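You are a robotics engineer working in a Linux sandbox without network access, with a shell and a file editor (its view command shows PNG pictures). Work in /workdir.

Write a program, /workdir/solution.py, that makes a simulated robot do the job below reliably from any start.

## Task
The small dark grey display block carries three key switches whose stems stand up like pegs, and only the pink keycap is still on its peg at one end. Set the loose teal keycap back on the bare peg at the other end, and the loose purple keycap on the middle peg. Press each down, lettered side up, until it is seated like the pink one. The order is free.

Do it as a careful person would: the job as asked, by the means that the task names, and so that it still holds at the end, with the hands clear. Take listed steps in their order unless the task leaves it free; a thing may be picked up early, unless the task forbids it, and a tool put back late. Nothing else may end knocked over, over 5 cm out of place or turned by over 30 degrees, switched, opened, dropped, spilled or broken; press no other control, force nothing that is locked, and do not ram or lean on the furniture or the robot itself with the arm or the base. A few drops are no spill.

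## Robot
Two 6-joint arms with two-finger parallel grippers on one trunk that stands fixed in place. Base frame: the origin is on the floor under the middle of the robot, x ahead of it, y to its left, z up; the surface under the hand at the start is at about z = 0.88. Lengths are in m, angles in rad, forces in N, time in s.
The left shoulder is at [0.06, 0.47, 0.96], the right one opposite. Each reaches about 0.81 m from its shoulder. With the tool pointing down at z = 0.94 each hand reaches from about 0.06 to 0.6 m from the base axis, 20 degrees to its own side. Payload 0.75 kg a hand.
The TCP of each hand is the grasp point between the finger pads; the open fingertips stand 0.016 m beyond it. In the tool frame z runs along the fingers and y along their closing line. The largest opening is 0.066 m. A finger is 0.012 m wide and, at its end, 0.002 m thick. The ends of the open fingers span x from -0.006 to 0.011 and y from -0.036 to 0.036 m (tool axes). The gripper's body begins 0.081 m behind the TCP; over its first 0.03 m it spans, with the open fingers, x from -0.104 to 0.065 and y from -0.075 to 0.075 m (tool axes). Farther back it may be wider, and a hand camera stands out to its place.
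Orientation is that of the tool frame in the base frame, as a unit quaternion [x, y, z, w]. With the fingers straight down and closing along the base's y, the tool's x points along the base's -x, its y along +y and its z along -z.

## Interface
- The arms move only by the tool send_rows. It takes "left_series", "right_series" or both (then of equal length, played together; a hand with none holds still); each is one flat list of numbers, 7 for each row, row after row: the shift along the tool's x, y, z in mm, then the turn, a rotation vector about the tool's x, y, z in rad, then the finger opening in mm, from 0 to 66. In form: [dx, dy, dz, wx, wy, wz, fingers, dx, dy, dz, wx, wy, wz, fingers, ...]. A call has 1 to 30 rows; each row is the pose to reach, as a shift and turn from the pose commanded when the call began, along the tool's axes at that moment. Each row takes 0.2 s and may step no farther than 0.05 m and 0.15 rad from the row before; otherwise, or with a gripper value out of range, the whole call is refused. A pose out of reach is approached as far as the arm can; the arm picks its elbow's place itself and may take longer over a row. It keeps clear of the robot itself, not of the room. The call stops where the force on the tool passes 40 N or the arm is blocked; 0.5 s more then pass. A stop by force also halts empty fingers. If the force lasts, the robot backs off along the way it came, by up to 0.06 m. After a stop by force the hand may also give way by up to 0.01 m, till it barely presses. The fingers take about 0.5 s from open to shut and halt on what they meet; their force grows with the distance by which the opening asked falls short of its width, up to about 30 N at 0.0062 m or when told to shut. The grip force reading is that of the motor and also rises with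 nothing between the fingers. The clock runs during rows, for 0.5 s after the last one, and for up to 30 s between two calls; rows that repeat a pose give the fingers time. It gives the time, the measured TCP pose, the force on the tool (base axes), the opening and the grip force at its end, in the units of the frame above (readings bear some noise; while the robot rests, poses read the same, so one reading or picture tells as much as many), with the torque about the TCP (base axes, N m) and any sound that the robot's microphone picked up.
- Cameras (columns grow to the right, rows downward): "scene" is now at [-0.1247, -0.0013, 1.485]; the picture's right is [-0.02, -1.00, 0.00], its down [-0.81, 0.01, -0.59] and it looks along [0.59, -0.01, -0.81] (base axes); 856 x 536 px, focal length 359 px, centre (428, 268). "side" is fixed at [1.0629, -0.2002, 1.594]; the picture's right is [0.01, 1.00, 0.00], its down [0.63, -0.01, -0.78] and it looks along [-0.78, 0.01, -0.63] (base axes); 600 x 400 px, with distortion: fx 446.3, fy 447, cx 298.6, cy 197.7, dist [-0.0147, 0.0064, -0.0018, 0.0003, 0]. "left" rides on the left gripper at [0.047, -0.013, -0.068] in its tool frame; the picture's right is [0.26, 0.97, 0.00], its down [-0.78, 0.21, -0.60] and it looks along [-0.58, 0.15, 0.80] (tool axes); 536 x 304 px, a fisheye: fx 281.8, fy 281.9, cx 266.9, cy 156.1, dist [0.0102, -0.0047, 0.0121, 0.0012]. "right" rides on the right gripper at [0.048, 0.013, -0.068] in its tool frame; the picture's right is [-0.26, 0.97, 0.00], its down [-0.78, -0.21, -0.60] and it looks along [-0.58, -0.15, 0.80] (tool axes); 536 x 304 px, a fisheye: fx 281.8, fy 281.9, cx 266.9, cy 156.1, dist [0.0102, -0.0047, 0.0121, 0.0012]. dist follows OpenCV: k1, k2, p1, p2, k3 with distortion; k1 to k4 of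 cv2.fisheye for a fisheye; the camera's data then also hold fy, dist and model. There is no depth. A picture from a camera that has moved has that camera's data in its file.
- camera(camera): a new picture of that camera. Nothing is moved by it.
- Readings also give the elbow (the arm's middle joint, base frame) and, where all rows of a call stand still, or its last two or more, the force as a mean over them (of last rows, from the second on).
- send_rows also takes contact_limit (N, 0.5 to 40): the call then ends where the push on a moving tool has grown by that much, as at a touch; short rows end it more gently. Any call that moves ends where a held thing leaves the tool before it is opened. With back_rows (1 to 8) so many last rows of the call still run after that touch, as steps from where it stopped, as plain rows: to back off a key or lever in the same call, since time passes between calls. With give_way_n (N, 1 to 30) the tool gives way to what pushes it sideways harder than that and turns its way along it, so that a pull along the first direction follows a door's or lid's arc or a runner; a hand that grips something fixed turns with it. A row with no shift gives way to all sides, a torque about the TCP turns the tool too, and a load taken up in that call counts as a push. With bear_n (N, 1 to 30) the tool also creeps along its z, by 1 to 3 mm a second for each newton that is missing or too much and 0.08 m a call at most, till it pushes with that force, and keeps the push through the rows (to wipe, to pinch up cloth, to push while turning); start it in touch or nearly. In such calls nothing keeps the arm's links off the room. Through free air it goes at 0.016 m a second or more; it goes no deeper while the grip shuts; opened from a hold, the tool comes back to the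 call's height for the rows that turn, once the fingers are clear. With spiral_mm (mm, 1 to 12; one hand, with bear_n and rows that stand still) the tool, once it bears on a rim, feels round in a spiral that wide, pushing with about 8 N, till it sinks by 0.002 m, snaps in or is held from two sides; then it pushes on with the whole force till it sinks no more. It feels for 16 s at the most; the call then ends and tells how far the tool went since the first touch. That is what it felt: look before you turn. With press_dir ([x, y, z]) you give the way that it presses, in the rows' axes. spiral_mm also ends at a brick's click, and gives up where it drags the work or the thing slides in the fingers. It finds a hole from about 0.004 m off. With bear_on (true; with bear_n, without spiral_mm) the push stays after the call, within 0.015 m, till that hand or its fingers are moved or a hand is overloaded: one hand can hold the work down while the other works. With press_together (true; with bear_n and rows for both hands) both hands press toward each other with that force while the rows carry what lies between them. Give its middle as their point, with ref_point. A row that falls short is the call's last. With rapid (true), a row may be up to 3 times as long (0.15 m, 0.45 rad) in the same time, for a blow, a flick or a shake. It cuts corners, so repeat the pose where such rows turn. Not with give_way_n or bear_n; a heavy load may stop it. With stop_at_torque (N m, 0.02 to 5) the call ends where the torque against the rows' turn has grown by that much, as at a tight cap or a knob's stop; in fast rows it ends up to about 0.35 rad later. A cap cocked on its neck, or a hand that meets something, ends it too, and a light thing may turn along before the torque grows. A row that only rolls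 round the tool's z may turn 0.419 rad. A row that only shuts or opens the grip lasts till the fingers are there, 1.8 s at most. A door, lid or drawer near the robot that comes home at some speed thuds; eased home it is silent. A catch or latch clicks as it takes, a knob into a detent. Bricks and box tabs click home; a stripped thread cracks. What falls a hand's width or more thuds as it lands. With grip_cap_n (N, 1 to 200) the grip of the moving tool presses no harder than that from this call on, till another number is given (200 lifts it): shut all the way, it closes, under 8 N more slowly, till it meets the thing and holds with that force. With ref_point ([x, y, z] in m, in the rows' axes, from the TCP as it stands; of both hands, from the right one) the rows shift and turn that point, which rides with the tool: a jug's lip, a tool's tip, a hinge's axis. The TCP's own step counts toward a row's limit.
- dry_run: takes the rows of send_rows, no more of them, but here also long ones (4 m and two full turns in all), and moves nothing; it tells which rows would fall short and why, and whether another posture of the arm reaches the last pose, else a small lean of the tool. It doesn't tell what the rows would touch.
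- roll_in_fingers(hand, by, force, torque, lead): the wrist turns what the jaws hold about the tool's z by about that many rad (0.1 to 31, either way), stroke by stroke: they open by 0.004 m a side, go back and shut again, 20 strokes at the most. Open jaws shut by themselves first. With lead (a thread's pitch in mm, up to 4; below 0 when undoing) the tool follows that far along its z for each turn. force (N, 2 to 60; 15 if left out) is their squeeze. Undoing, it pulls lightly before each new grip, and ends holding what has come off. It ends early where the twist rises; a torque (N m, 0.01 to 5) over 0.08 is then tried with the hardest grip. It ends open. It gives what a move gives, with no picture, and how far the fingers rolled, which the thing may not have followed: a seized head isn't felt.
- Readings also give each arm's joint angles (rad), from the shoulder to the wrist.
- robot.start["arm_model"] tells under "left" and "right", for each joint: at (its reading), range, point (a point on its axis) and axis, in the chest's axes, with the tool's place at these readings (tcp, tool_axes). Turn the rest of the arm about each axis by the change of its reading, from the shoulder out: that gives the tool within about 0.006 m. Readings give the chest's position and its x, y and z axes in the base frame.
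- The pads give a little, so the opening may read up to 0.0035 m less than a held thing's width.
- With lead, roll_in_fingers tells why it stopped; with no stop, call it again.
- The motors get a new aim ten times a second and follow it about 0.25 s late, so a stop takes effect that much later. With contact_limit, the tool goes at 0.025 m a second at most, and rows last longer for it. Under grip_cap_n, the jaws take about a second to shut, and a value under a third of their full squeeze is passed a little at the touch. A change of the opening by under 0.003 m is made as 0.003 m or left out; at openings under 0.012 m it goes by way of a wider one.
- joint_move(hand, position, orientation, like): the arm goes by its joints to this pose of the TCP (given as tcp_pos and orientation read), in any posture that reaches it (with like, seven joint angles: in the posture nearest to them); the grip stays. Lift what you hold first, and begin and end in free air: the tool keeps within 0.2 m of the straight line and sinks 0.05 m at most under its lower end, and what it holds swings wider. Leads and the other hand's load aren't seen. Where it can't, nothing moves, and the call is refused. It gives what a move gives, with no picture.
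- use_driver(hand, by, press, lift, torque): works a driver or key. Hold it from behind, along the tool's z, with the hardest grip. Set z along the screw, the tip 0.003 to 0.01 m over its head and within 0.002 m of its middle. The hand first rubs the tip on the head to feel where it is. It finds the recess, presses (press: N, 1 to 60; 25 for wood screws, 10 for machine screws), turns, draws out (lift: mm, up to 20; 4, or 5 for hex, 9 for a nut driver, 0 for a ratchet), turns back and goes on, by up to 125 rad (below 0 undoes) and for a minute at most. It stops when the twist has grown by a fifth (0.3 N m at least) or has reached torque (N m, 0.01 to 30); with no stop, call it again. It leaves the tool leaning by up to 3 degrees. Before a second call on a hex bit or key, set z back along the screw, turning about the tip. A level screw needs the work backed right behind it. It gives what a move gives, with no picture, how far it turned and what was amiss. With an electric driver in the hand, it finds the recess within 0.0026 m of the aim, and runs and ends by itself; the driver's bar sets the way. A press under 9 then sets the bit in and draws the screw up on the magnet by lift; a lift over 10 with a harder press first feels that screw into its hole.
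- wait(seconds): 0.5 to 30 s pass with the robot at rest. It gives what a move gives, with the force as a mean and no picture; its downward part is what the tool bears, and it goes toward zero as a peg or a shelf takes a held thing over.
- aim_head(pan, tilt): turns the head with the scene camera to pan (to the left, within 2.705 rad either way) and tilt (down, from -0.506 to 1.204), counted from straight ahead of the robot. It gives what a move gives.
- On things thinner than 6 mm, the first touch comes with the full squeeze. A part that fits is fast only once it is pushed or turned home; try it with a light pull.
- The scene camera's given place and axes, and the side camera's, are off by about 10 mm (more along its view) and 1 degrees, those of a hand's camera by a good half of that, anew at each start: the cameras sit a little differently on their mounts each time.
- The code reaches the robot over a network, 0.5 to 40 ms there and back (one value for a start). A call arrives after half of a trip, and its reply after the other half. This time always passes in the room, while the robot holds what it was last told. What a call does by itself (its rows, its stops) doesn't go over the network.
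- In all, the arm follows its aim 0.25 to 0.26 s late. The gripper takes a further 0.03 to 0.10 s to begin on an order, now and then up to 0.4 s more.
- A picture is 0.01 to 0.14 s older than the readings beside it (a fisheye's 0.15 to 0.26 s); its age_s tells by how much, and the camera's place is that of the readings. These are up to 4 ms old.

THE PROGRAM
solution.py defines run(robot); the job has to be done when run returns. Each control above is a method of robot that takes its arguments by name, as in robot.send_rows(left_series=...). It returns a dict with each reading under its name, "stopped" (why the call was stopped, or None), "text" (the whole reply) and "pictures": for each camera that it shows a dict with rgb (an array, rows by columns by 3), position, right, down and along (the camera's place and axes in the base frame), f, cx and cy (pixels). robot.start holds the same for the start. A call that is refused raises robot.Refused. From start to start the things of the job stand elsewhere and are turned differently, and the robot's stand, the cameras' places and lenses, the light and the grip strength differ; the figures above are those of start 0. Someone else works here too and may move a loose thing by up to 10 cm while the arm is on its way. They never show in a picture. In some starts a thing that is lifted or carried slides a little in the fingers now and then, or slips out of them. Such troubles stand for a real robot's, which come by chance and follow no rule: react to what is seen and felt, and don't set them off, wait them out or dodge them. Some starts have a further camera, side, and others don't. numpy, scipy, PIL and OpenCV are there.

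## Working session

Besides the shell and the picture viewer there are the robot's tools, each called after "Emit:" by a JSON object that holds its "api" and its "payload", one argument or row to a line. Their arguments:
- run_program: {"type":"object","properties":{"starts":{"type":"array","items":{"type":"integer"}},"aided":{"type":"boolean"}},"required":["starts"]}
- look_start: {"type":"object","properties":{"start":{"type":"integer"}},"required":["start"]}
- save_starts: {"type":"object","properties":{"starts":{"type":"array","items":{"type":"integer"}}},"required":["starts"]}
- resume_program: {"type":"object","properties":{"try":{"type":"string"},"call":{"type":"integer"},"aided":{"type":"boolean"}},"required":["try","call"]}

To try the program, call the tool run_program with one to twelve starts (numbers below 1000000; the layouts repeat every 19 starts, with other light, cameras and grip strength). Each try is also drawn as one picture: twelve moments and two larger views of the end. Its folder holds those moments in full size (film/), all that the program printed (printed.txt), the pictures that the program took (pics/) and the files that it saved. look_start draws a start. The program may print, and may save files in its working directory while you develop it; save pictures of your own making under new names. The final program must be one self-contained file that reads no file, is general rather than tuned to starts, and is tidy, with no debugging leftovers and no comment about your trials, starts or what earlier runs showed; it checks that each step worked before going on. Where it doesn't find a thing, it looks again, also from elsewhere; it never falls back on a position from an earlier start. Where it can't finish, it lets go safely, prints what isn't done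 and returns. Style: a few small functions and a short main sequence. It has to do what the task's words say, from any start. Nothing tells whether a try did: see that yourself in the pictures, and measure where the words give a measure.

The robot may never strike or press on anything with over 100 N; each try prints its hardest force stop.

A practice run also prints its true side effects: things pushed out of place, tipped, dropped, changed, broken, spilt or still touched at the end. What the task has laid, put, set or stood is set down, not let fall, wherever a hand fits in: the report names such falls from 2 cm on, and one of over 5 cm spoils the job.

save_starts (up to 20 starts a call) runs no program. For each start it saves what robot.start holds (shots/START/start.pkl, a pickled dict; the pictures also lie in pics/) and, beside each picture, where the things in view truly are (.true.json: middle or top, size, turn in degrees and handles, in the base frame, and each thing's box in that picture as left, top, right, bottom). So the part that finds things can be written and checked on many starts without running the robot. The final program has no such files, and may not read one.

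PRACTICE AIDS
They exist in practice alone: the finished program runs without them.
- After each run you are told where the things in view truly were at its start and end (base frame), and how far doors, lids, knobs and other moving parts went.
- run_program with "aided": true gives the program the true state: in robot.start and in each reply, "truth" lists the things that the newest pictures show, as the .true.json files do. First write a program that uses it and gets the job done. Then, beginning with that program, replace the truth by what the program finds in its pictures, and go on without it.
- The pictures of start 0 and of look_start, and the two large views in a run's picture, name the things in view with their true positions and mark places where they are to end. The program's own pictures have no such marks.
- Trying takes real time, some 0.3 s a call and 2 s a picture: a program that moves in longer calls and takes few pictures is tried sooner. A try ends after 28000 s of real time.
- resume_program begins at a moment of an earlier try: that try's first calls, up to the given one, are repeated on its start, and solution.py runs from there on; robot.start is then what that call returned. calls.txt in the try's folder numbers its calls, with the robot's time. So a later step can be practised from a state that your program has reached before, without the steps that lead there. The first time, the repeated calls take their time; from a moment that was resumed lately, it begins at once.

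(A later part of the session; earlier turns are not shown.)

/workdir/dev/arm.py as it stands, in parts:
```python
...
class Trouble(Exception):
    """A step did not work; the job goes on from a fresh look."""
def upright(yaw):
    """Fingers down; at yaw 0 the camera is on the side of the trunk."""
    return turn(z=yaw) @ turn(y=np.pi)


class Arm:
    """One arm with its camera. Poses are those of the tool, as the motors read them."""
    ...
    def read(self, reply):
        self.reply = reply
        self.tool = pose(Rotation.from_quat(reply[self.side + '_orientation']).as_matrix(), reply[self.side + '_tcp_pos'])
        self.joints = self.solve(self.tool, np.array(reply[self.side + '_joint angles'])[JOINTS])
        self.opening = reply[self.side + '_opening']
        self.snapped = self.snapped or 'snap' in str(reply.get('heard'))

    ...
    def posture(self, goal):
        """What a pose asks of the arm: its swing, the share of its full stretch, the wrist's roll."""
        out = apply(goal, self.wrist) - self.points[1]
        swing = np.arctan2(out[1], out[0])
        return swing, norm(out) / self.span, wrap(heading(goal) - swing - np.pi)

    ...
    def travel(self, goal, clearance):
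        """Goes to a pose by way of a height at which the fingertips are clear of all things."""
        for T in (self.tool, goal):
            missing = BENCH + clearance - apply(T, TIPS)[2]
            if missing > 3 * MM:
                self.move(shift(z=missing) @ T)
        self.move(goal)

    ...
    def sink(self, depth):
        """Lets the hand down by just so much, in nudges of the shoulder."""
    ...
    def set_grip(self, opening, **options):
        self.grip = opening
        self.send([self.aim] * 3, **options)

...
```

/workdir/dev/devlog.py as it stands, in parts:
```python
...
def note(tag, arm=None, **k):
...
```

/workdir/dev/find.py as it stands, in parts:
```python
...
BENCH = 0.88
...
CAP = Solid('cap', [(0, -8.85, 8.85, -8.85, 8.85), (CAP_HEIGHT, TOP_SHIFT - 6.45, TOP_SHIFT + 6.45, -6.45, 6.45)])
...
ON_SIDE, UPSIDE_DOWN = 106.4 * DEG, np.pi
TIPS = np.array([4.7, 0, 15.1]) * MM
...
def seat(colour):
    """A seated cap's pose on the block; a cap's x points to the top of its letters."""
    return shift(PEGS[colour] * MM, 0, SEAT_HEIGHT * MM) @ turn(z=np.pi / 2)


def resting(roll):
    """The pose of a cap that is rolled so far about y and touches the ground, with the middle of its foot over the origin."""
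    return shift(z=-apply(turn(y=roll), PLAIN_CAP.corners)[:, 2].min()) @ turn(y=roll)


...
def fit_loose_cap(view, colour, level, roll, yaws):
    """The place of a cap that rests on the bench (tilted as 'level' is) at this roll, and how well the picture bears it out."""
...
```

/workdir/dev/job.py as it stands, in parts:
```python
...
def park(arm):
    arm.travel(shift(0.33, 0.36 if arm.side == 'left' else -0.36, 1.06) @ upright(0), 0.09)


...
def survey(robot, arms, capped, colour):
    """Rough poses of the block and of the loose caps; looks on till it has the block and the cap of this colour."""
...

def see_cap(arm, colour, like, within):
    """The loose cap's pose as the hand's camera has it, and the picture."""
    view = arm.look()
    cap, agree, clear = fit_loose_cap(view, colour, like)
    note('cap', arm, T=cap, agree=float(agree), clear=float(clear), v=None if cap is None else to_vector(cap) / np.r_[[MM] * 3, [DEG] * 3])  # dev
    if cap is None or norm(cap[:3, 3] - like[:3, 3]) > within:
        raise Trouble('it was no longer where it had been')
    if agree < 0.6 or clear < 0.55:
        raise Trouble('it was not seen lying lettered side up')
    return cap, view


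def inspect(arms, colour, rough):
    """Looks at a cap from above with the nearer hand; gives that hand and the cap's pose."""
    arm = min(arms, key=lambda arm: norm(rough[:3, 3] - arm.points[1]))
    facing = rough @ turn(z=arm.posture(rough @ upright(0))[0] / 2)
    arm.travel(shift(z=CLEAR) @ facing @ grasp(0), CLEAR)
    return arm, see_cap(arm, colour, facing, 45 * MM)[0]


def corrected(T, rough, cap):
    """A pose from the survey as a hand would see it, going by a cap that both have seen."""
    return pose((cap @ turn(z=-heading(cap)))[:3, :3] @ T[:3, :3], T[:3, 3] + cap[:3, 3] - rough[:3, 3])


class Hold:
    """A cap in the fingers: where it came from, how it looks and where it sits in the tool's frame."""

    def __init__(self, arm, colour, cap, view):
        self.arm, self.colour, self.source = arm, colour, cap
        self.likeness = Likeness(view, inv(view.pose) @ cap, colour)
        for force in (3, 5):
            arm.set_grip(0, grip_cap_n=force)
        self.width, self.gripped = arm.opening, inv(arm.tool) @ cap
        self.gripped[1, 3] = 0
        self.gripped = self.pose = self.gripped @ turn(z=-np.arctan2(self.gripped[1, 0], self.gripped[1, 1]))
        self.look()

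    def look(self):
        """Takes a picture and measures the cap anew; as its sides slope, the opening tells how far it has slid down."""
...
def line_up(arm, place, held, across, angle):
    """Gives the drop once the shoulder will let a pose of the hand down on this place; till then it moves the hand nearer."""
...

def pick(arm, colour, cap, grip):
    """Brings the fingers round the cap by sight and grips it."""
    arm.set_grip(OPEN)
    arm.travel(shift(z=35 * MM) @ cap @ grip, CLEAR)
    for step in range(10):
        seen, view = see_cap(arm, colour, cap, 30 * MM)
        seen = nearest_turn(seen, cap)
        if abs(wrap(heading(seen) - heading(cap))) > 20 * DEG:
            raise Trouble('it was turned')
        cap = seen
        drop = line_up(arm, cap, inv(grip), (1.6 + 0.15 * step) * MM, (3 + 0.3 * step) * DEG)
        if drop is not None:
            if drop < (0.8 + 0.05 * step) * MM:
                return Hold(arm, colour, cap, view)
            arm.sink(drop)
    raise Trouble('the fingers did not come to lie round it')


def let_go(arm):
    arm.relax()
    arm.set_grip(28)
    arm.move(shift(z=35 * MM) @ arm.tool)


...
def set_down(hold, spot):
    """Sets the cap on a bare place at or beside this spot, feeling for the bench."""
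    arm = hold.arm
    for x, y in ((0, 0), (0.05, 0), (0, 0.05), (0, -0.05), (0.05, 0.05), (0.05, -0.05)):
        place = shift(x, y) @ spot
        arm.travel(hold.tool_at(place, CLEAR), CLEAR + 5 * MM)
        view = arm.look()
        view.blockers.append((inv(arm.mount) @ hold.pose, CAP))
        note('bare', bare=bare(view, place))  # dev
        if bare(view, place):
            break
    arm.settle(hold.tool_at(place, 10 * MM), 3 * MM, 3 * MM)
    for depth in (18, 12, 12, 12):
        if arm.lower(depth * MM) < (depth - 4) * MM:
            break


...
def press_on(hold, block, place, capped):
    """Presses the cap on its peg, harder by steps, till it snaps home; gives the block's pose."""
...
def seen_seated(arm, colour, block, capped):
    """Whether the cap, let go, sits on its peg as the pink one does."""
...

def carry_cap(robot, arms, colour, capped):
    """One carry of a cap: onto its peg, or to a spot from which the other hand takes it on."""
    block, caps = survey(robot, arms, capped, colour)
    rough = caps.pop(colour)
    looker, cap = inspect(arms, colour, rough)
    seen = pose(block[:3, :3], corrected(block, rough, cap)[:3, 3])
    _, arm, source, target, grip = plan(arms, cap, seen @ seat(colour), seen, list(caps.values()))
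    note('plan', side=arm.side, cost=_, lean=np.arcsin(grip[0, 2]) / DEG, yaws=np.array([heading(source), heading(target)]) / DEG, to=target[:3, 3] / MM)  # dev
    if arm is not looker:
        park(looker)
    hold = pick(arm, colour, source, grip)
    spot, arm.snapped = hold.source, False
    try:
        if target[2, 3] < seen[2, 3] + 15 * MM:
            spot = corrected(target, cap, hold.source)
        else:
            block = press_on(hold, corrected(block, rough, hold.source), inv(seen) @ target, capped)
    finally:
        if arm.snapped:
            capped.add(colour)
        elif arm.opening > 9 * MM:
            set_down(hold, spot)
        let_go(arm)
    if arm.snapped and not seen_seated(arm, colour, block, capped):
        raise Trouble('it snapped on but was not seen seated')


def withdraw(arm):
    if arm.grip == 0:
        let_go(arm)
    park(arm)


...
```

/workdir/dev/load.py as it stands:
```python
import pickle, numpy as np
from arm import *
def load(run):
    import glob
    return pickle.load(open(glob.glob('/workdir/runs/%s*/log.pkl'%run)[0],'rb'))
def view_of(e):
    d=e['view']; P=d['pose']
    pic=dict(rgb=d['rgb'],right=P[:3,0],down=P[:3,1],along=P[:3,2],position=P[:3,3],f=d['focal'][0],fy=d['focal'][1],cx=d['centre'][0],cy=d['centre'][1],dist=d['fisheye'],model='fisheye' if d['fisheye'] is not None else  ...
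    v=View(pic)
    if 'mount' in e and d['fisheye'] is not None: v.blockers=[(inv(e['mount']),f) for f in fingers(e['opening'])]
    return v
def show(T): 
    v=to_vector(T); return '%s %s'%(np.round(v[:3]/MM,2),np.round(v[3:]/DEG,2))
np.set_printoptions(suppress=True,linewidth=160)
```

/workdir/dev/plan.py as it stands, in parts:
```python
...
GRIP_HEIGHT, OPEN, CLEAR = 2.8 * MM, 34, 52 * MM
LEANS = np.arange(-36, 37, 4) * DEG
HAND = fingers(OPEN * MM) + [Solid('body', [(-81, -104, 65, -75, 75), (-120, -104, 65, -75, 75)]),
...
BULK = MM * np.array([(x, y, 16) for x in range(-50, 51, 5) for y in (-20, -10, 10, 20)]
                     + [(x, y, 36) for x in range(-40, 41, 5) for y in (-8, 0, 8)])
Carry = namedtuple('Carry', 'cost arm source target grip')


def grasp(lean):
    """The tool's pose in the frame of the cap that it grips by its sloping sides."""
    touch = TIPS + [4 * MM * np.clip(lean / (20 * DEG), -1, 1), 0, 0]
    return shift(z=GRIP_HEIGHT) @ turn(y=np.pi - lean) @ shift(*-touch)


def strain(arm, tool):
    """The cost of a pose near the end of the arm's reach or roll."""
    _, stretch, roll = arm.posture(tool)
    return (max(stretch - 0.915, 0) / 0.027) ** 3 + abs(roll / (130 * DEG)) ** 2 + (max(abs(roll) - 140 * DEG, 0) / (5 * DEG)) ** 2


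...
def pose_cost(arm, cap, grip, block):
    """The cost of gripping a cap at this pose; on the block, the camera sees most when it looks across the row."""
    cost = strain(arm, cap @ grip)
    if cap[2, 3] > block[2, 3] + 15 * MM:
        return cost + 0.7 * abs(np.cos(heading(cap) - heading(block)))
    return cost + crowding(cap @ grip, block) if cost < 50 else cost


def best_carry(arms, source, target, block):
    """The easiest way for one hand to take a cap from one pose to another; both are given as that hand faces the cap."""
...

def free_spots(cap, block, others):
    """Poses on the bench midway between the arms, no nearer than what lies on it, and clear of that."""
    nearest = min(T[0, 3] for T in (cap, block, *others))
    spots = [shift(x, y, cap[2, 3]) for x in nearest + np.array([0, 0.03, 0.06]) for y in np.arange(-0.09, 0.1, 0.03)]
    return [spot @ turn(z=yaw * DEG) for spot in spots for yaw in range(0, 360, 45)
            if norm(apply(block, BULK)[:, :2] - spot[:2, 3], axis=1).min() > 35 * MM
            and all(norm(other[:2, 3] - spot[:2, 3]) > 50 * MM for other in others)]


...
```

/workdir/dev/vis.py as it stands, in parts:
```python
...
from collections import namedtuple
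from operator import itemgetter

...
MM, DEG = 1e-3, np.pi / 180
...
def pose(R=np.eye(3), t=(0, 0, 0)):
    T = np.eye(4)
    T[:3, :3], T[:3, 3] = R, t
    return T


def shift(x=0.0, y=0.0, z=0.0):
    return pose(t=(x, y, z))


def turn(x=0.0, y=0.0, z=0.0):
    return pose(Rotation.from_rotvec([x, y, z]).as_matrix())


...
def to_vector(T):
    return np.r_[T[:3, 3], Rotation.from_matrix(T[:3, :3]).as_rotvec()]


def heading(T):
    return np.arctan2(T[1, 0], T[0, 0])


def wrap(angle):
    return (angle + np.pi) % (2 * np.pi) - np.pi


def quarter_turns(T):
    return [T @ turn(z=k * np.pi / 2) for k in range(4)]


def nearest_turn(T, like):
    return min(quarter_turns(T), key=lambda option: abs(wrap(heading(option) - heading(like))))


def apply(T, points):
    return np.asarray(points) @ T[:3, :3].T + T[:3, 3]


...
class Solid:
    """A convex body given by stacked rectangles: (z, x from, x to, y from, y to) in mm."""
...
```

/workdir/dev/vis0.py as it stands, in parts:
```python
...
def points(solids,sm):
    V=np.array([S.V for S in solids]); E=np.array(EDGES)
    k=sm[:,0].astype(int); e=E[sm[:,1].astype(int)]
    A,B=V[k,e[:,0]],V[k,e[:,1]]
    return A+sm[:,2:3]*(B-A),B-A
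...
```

```bash
cd /workdir/dev; python3 - <<'E'
s=open('plan.py').read()
s=s.replace("LEANS = np.arange(-36, 37, 4) * DEG","LEANS = np.arange(-32, 37, 4) * DEG")
s=s.replace("Carry = namedtuple('Carry', 'cost arm source target grip')","Carry = namedtuple('Carry', 'cost arm source target grip roll end_roll', defaults=(0, 0))")
i,j=s.index("def grasp"),s.index("def strain")
s=s[:i]+'''def grasp(lean, roll=0):
    """The tool's pose at a cap's place: it grips an upright cap by its sloping sides, a tipped one by the edges of its foot."""
    height, touch = (8.3 * MM, [0, 0, -3.5]) if roll else (GRIP_HEIGHT, [4 * np.clip(lean / (20 * DEG), -1, 1), 0, 0])
    return shift(z=height) @ turn(y=np.pi - lean) @ shift(*-TIPS - MM * np.array(touch))


'''+s[j:]
s=s.replace('''    """The cost of a pose near the end of the arm's reach or roll."""
    _, stretch, roll = arm.posture(tool)
    return (max(stretch - 0.915, 0) / 0.027) ** 3 + abs(roll / (130 * DEG)) ** 2 + (max(abs(roll) - 140 * DEG, 0) / (5 * DEG)) ** 2
''','''    """The cost of a pose near the ends of the arm's reach or of its wrist's twist."""
    _, stretch, twist = arm.posture(tool)
    reach = (max(stretch - 0.915, 0) / 0.027) ** 3 + (max(0.6 - stretch, 0) / 0.05) ** 2
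    return reach + (twist / (130 * DEG)) ** 2 + (max(abs(twist) - 140 * DEG, 0) / (5 * DEG)) ** 2
''')
i=s.index("def free_spots")
s=s[:i]+'''def free_spots(cap, block, others, width):
    """Poses on the bench before the robot, clear of what lies there and well in from its edge."""
    nearest = max(min(T[0, 3] for T in (cap, block, *others)), 0.31)
    spots = [shift(x, y, cap[2, 3]) for x in nearest + np.array([0, 0.03, 0.06]) for y in np.arange(-width, width + 0.01, 0.03)]
    return [spot @ turn(z=yaw * DEG) for spot in spots for yaw in range(0, 360, 45)
            if norm(apply(block, BULK)[:, :2] - spot[:2, 3], axis=1).min() > 35 * MM
            and all(norm(other[:2, 3] - spot[:2, 3]) > 50 * MM for other in others)]


def plan_carry(arms, cap, peg, block, others):
    """The next carry: to the peg, or, where no hand reaches both well, to a spot from which the other hand takes it on."""
    direct = best_carry(arms, cap, peg, block)
    options = [(direct.cost, direct)]
    if direct.cost > 7:
        for spot in free_spots(cap, block, others, 0.09):
            leg = best_carry(arms, cap, spot, block)
            if leg.cost + 5 < min(options, key=first)[0]:
                options.append((leg.cost + 5 + best_carry(arms, spot, peg, block).cost, leg))
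    return min(options, key=first)[1]


def plan_roll(arms, cap, roll, block, others):
    """A carry that rolls a tipped cap past its balance towards upright; where no hand can do that here, one that only moves it."""
    faces, options = quarter_turns(cap), []
    ways, angle = ([(faces[0], roll), (faces[2], -roll)], 56 * DEG) if roll == ON_SIDE else (product(faces, (roll, -roll)), 68 * DEG)
    for arm, (start, roll), lean in product(arms, ways, LEANS):
        cost = pose_cost(arm, start, grasp(lean, roll), block) + (lean / (25 * DEG)) ** 2
        options.append(Carry(cost + 12, arm, start, None, grasp(lean, roll), roll, roll))
        if abs(lean + np.sign(roll) * angle - LEANS.mean()) < 35 * DEG:
            options.append(options[-1]._replace(cost=cost, end_roll=roll - np.sign(roll) * angle))
    best = min(options, key=first)
    grips = resting(best.end_roll) @ inv(resting(best.roll)) @ best.grip, grasp(-np.sign(best.roll) * 28 * DEG, best.roll)
    return best._replace(target=min(free_spots(cap, block, others, 0.21), key=lambda spot: 20 * norm(spot[:3, 3] - cap[:3, 3])
                                    + sum(pose_cost(best.arm, spot, grip, block) for grip in grips)))
'''
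open('plan.py','w').write(s)
s=open('vis.py').read()
s=s.replace("from operator","from itertools import product\nfrom operator")
open('vis.py','w').write(s)

s=open('job.py').read()
i,j=s.index("def see_cap"),s.index("def corrected")
s=s[:i]+'''def inspect(arms, colour, rough):
    """Looks at a cap from above with the nearer hand; gives that hand, the cap's place and its roll."""
    arm = min(arms, key=lambda arm: norm(rough[:3, 3] - arm.points[1]))
    facing = rough @ turn(z=arm.posture(rough @ upright(0))[0] / 2)
    arm.travel(shift(z=CLEAR) @ facing @ grasp(0), CLEAR)
    view = arm.look()
    for roll, yaws, least in ((0, (0, 22, 45, -22), 0.6), (UPSIDE_DOWN, (0, 22, 45, -22), 0.8), (ON_SIDE, range(0, 360, 30), 0.75)):
        cap, agree = fit_loose_cap(view, colour, facing, roll, yaws)
        note('cap', arm, T=cap, roll=roll, agree=float(agree), v=None if cap is None else to_vector(cap) / np.r_[[MM] * 3, [DEG] * 3])  # dev
        if agree > least and norm(cap[:3, 3] - rough[:3, 3]) < 45 * MM:
            return arm, cap, roll
    raise Trouble('it was not seen lying flat where it had been')


'''+s[j:]
s=s.replace('''        self.look()

    def look''','''        if not 9 * MM < arm.opening < 19 * MM:
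            raise Trouble('the fingers did not close on it')

    def look''')
i,j=s.index("def pick("),s.index("def let_go")
s=s[:i]+'''def pick(carry, colour):
    """Brings the fingers round the cap by sight and grips it."""
    arm, cap = carry.arm, carry.source
    arm.set_grip(OPEN)
    arm.travel(shift(z=35 * MM) @ cap @ carry.grip, CLEAR)
    for step in range(10):
        view = arm.look()
        seen, agree = fit_loose_cap(view, colour, cap, carry.roll, (0, 15, -15))
        note('cap', arm, T=seen, roll=carry.roll, agree=float(agree), v=None if seen is None else to_vector(seen) / np.r_[[MM] * 3, [DEG] * 3])  # dev
        if seen is not None and not carry.roll:
            seen = nearest_turn(seen, cap)
        if seen is None or norm(seen[:3, 3] - cap[:3, 3]) > 30 * MM or abs(wrap(heading(seen) - heading(cap))) > 20 * DEG:
            raise Trouble('it no longer lay as it had')
        cap = seen
        drop = line_up(arm, cap, inv(carry.grip), (1.6 + 0.15 * step) * MM, (3 + 0.3 * step) * DEG)
        if drop is not None and drop < (0.8 + 0.05 * step) * MM:
            return Hold(arm, colour, cap, view)
        if drop is not None:
            arm.sink(drop)
    raise Trouble('the fingers did not come to lie round it')


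'''+s[j:]
s=s.replace("view.blockers.append((inv(arm.mount) @ hold.pose, CAP))","view.blockers.append((inv(arm.mount), Solid('cap', [(0, -10, 20, -11, 11), (26, -10, 20, -11, 11)])))")
i,j=s.index("def carry_cap("),s.index("def withdraw")
s=s[:i]+'''def carry_cap(robot, arms, colour, capped):
    """One carry of a cap: onto its peg, or to a spot on the bench to right it or to pass it to the other hand."""
    block, caps = survey(robot, arms, capped, colour)
    rough = caps.pop(colour)
    looker, cap, roll = inspect(arms, colour, rough)
    seen, others = pose(block[:3, :3], corrected(block, rough, cap)[:3, 3]), list(caps.values())
    carry = plan_roll(arms, cap, roll, seen, others) if roll else plan_carry(arms, cap, seen @ seat(colour), seen, others)
    note('plan', side=carry.arm.side, cost=carry.cost, lean=np.arcsin((carry.grip)[0, 2]) / DEG, roll=np.array([carry.roll, carry.end_roll]) / DEG, yaws=np.array([heading(carry.source), heading(carry.target)]) / DEG, to=carry.target[:3, 3] / MM)  # dev
    arm = carry.arm
    if arm is not looker:
        park(looker)
    hold = pick(carry, colour)
    spot, arm.snapped = hold.source, False
    try:
        if carry.target[2, 3] < seen[2, 3] + 15 * MM:
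            spot = corrected(carry.target, cap, hold.source)
            hold.pose = hold.pose @ resting(carry.roll) @ inv(resting(carry.end_roll))
        else:
            block = press_on(hold, corrected(block, rough, hold.source), inv(seen) @ carry.target, capped)
    finally:
        if arm.snapped:
            capped.add(colour)
        elif arm.opening > 9 * MM:
            set_down(hold, spot)
        let_go(arm)
    if arm.snapped and not seen_seated(arm, colour, block, capped):
        raise Trouble('it snapped on but was not seen seated')


'''+s[j:]
open('job.py','w').write(s)
E
cat > t35.py <<'E'
from load import *
from plan import *
import time
st=pickle.load(open('/workdir/shots/0/start.pkl','rb'))
class R: start=st
arms=[Arm(R,'left'),Arm(R,'right')]
B=shift(.3,.05,BENCH)@turn(z=1.)
for x,y in ((0.38,0.0),(0.45,0.02),(0.3,-0.05),(0.3,0.2),(0.52,0.0),(0.5,0.15)):
  for roll,yaw in ((ON_SIDE,0),(ON_SIDE,60),(ON_SIDE,120),(ON_SIDE,180),(UPSIDE_DOWN,0),(UPSIDE_DOWN,45)):
    t=time.time(); p=plan_roll(arms,shift(x,y,BENCH)@turn(z=yaw*DEG),roll,B,[]); t=time.time()-t
    end=p.target@resting(p.end_roll)@inv(resting(p.roll))@p.grip
    ps=[p.arm.posture(T) for T in (p.source@p.grip,end)]
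    print(x,y,round(roll/DEG),yaw,'|',p.arm.side[0],'c%.1f lean %.0f->%.0f roll %.0f->%.0f s%.2f/%.2f tw%.0f/%.0f'%(p.cost,np.arcsin(p.grip[0,2])/DEG,np.arcsin((inv(p.target)@end)[0,2])/DEG,p.roll/DEG,p.end_roll/DEG,ps[0][1],ps[1][1],ps[0][2]/DEG,ps[1][2]/DEG),np.round(p.target[:2,3],2),'tip z %.1f'%((apply(end,TIPS)[2]-BENCH)/MM),'%.1fs'%t)
E
python3 t35.py
```

```text
0.38 0.0 106 0 | r c12.6 lean 16->16 roll 106->106 s0.92/0.87 tw-60/83 [ 0.34 -0.03] tip z 4.9 0.1s
0.38 0.0 106 60 | l c1.2 lean 24->-32 roll -106->-50 s0.91/0.93 tw-72/39 [0.37 0.12] tip z 3.7 0.1s
0.38 0.0 106 120 | l c10.9 lean 24->-32 roll -106->-50 s0.83/0.93 tw-5/39 [0.37 0.12] tip z 3.7 0.1s
0.38 0.0 106 180 | l c1.5 lean -20->36 roll 106->50 s0.90/0.64 tw-117/59 [0.37 0.15] tip z 3.9 0.1s
0.38 0.0 180 0 | r c2.2 lean 36->-32 roll -180->-112 s0.80/0.92 tw42/-48 [ 0.31 -0.06] tip z 6.1 0.1s
0.38 0.0 180 45 | r c2.1 lean 36->-32 roll -180->-112 s0.76/0.92 tw-14/-48 [ 0.31 -0.06] tip z 6.1 0.1s
0.45 0.02 106 0 | l c13.1 lean 24->24 roll 106->106 s0.92/0.72 tw56/57 [0.37 0.12] tip z 5.1 0.1s
0.45 0.02 106 60 | l c5.1 lean 36->-20 roll -106->-50 s0.95/0.92 tw-82/3 [0.37 0.12] tip z 3.4 0.1s
0.45 0.02 106 120 | l c0.9 lean 24->-32 roll -106->-50 s0.88/0.93 tw-13/39 [0.37 0.12] tip z 3.7 0.1s
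0.45 0.02 106 180 | l c1.1 lean 24->-32 roll -106->-50 s0.92/0.93 tw56/39 [0.37 0.12] tip z 3.7 0.1s
0.45 0.02 180 0 | r c2.2 lean 36->-32 roll -180->-112 s0.90/0.86 tw47/-85 [ 0.37 -0.06] tip z 6.1 0.1s
0.45 0.02 180 45 | l c2.1 lean 36->-32 roll -180->-112 s0.80/0.93 tw5/39 [0.37 0.12] tip z 6.1 0.1s
0.3 -0.05 106 0 | r c0.8 lean -20->36 roll 106->50 s0.89/0.73 tw-53/-72 [ 0.31 -0.06] tip z 3.9 0.1s
0.3 -0.05 106 60 | l c1.5 lean -20->36 roll 106->50 s0.90/0.59 tw118/68 [0.31 0.15] tip z 3.9 0.1s
0.3 -0.05 106 120 | r c0.8 lean -20->36 roll 106->50 s0.89/0.73 tw53/-72 [ 0.31 -0.06] tip z 3.9 0.1s
0.3 -0.05 106 180 | r c1.2 lean 24->-32 roll -106->-50 s0.77/0.92 tw-69/-48 [ 0.31 -0.06] tip z 3.7 0.1s
0.3 -0.05 180 0 | r c1.8 lean -32->36 roll 180->112 s0.93/0.73 tw-50/-72 [ 0.31 -0.06] tip z 6.3 0.1s
0.3 -0.05 180 45 | r c2.1 lean 36->-32 roll -180->-112 s0.63/0.92 tw-20/-48 [ 0.31 -0.06] tip z 6.1 0.1s
0.3 0.2 106 0 | l c0.7 lean -20->36 roll 106->50 s0.72/0.65 tw40/-107 [0.31 0.21] tip z 3.9 0.1s
0.3 0.2 106 60 | l c1.2 lean -20->36 roll 106->50 s0.61/0.65 tw96/-107 [0.31 0.21] tip z 3.9 0.1s
0.3 0.2 106 120 | l c4.3 lean 24->-32 roll -106->-50 s0.51/0.79 tw-15/38 [0.31 0.18] tip z 3.7 0.1s
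0.3 0.2 106 180 | l c1.9 lean 24->-32 roll -106->-50 s0.56/0.79 tw60/38 [0.31 0.18] tip z 3.7 0.1s
0.3 0.2 180 0 | l c1.7 lean -32->36 roll 180->112 s0.76/0.65 tw37/-107 [0.31 0.21] tip z 6.3 0.1s
0.3 0.2 180 45 | l c1.6 lean -32->36 roll 180->112 s0.81/0.65 tw3/-107 [0.31 0.21] tip z 6.3 0.1s
0.52 0.0 106 0 | l c23.6 lean 36->36 roll 106->106 s0.97/0.64 tw54/59 [0.37 0.15] tip z 5.5 0.1s
0.52 0.0 106 60 | r c13.9 lean 32->32 roll 106->106 s0.93/0.69 tw17/-60 [ 0.37 -0.12] tip z 5.3 0.1s
0.52 0.0 106 120 | l c1.9 lean 32->-24 roll -106->-50 s0.93/0.91 tw-17/1 [0.37 0.15] tip z 3.5 0.1s
0.52 0.0 106 180 | l c11.6 lean 36->-20 roll -106->-50 s0.97/0.92 tw54/3 [0.37 0.12] tip z 3.4 0.1s
0.52 0.0 180 0 | l c10.1 lean 36->-32 roll -180->-112 s0.97/0.93 tw-53/39 [0.37 0.12] tip z 6.1 0.1s
0.52 0.0 180 45 | r c2.1 lean 36->-32 roll -180->-112 s0.90/0.93 tw-1/-39 [ 0.37 -0.12] tip z 6.1 0.1s
0.5 0.15 106 0 | l c12.1 lean 4->4 roll 106->106 s0.91/0.76 tw37/1 [0.37 0.15] tip z 4.8 0.1s
0.5 0.15 106 60 | l c1.1 lean -20->36 roll 106->50 s0.92/0.64 tw88/59 [0.37 0.15] tip z 3.9 0.1s
0.5 0.15 106 120 | l c1.0 lean 24->-32 roll -106->-50 s0.80/0.90 tw-28/37 [0.37 0.15] tip z 3.7 0.1s
0.5 0.15 106 180 | l c1.0 lean 24->-32 roll -106->-50 s0.82/0.90 tw42/37 [0.37 0.15] tip z 3.7 0.1s
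0.5 0.15 180 0 | l c2.2 lean 36->-32 roll -180->-112 s0.77/0.90 tw45/37 [0.37 0.15] tip z 6.1 0.1s
0.5 0.15 180 45 | l c2.1 lean 36->-32 roll -180->-112 s0.72/0.90 tw-11/37 [0.37 0.15] tip z 6.1 0.1s
```

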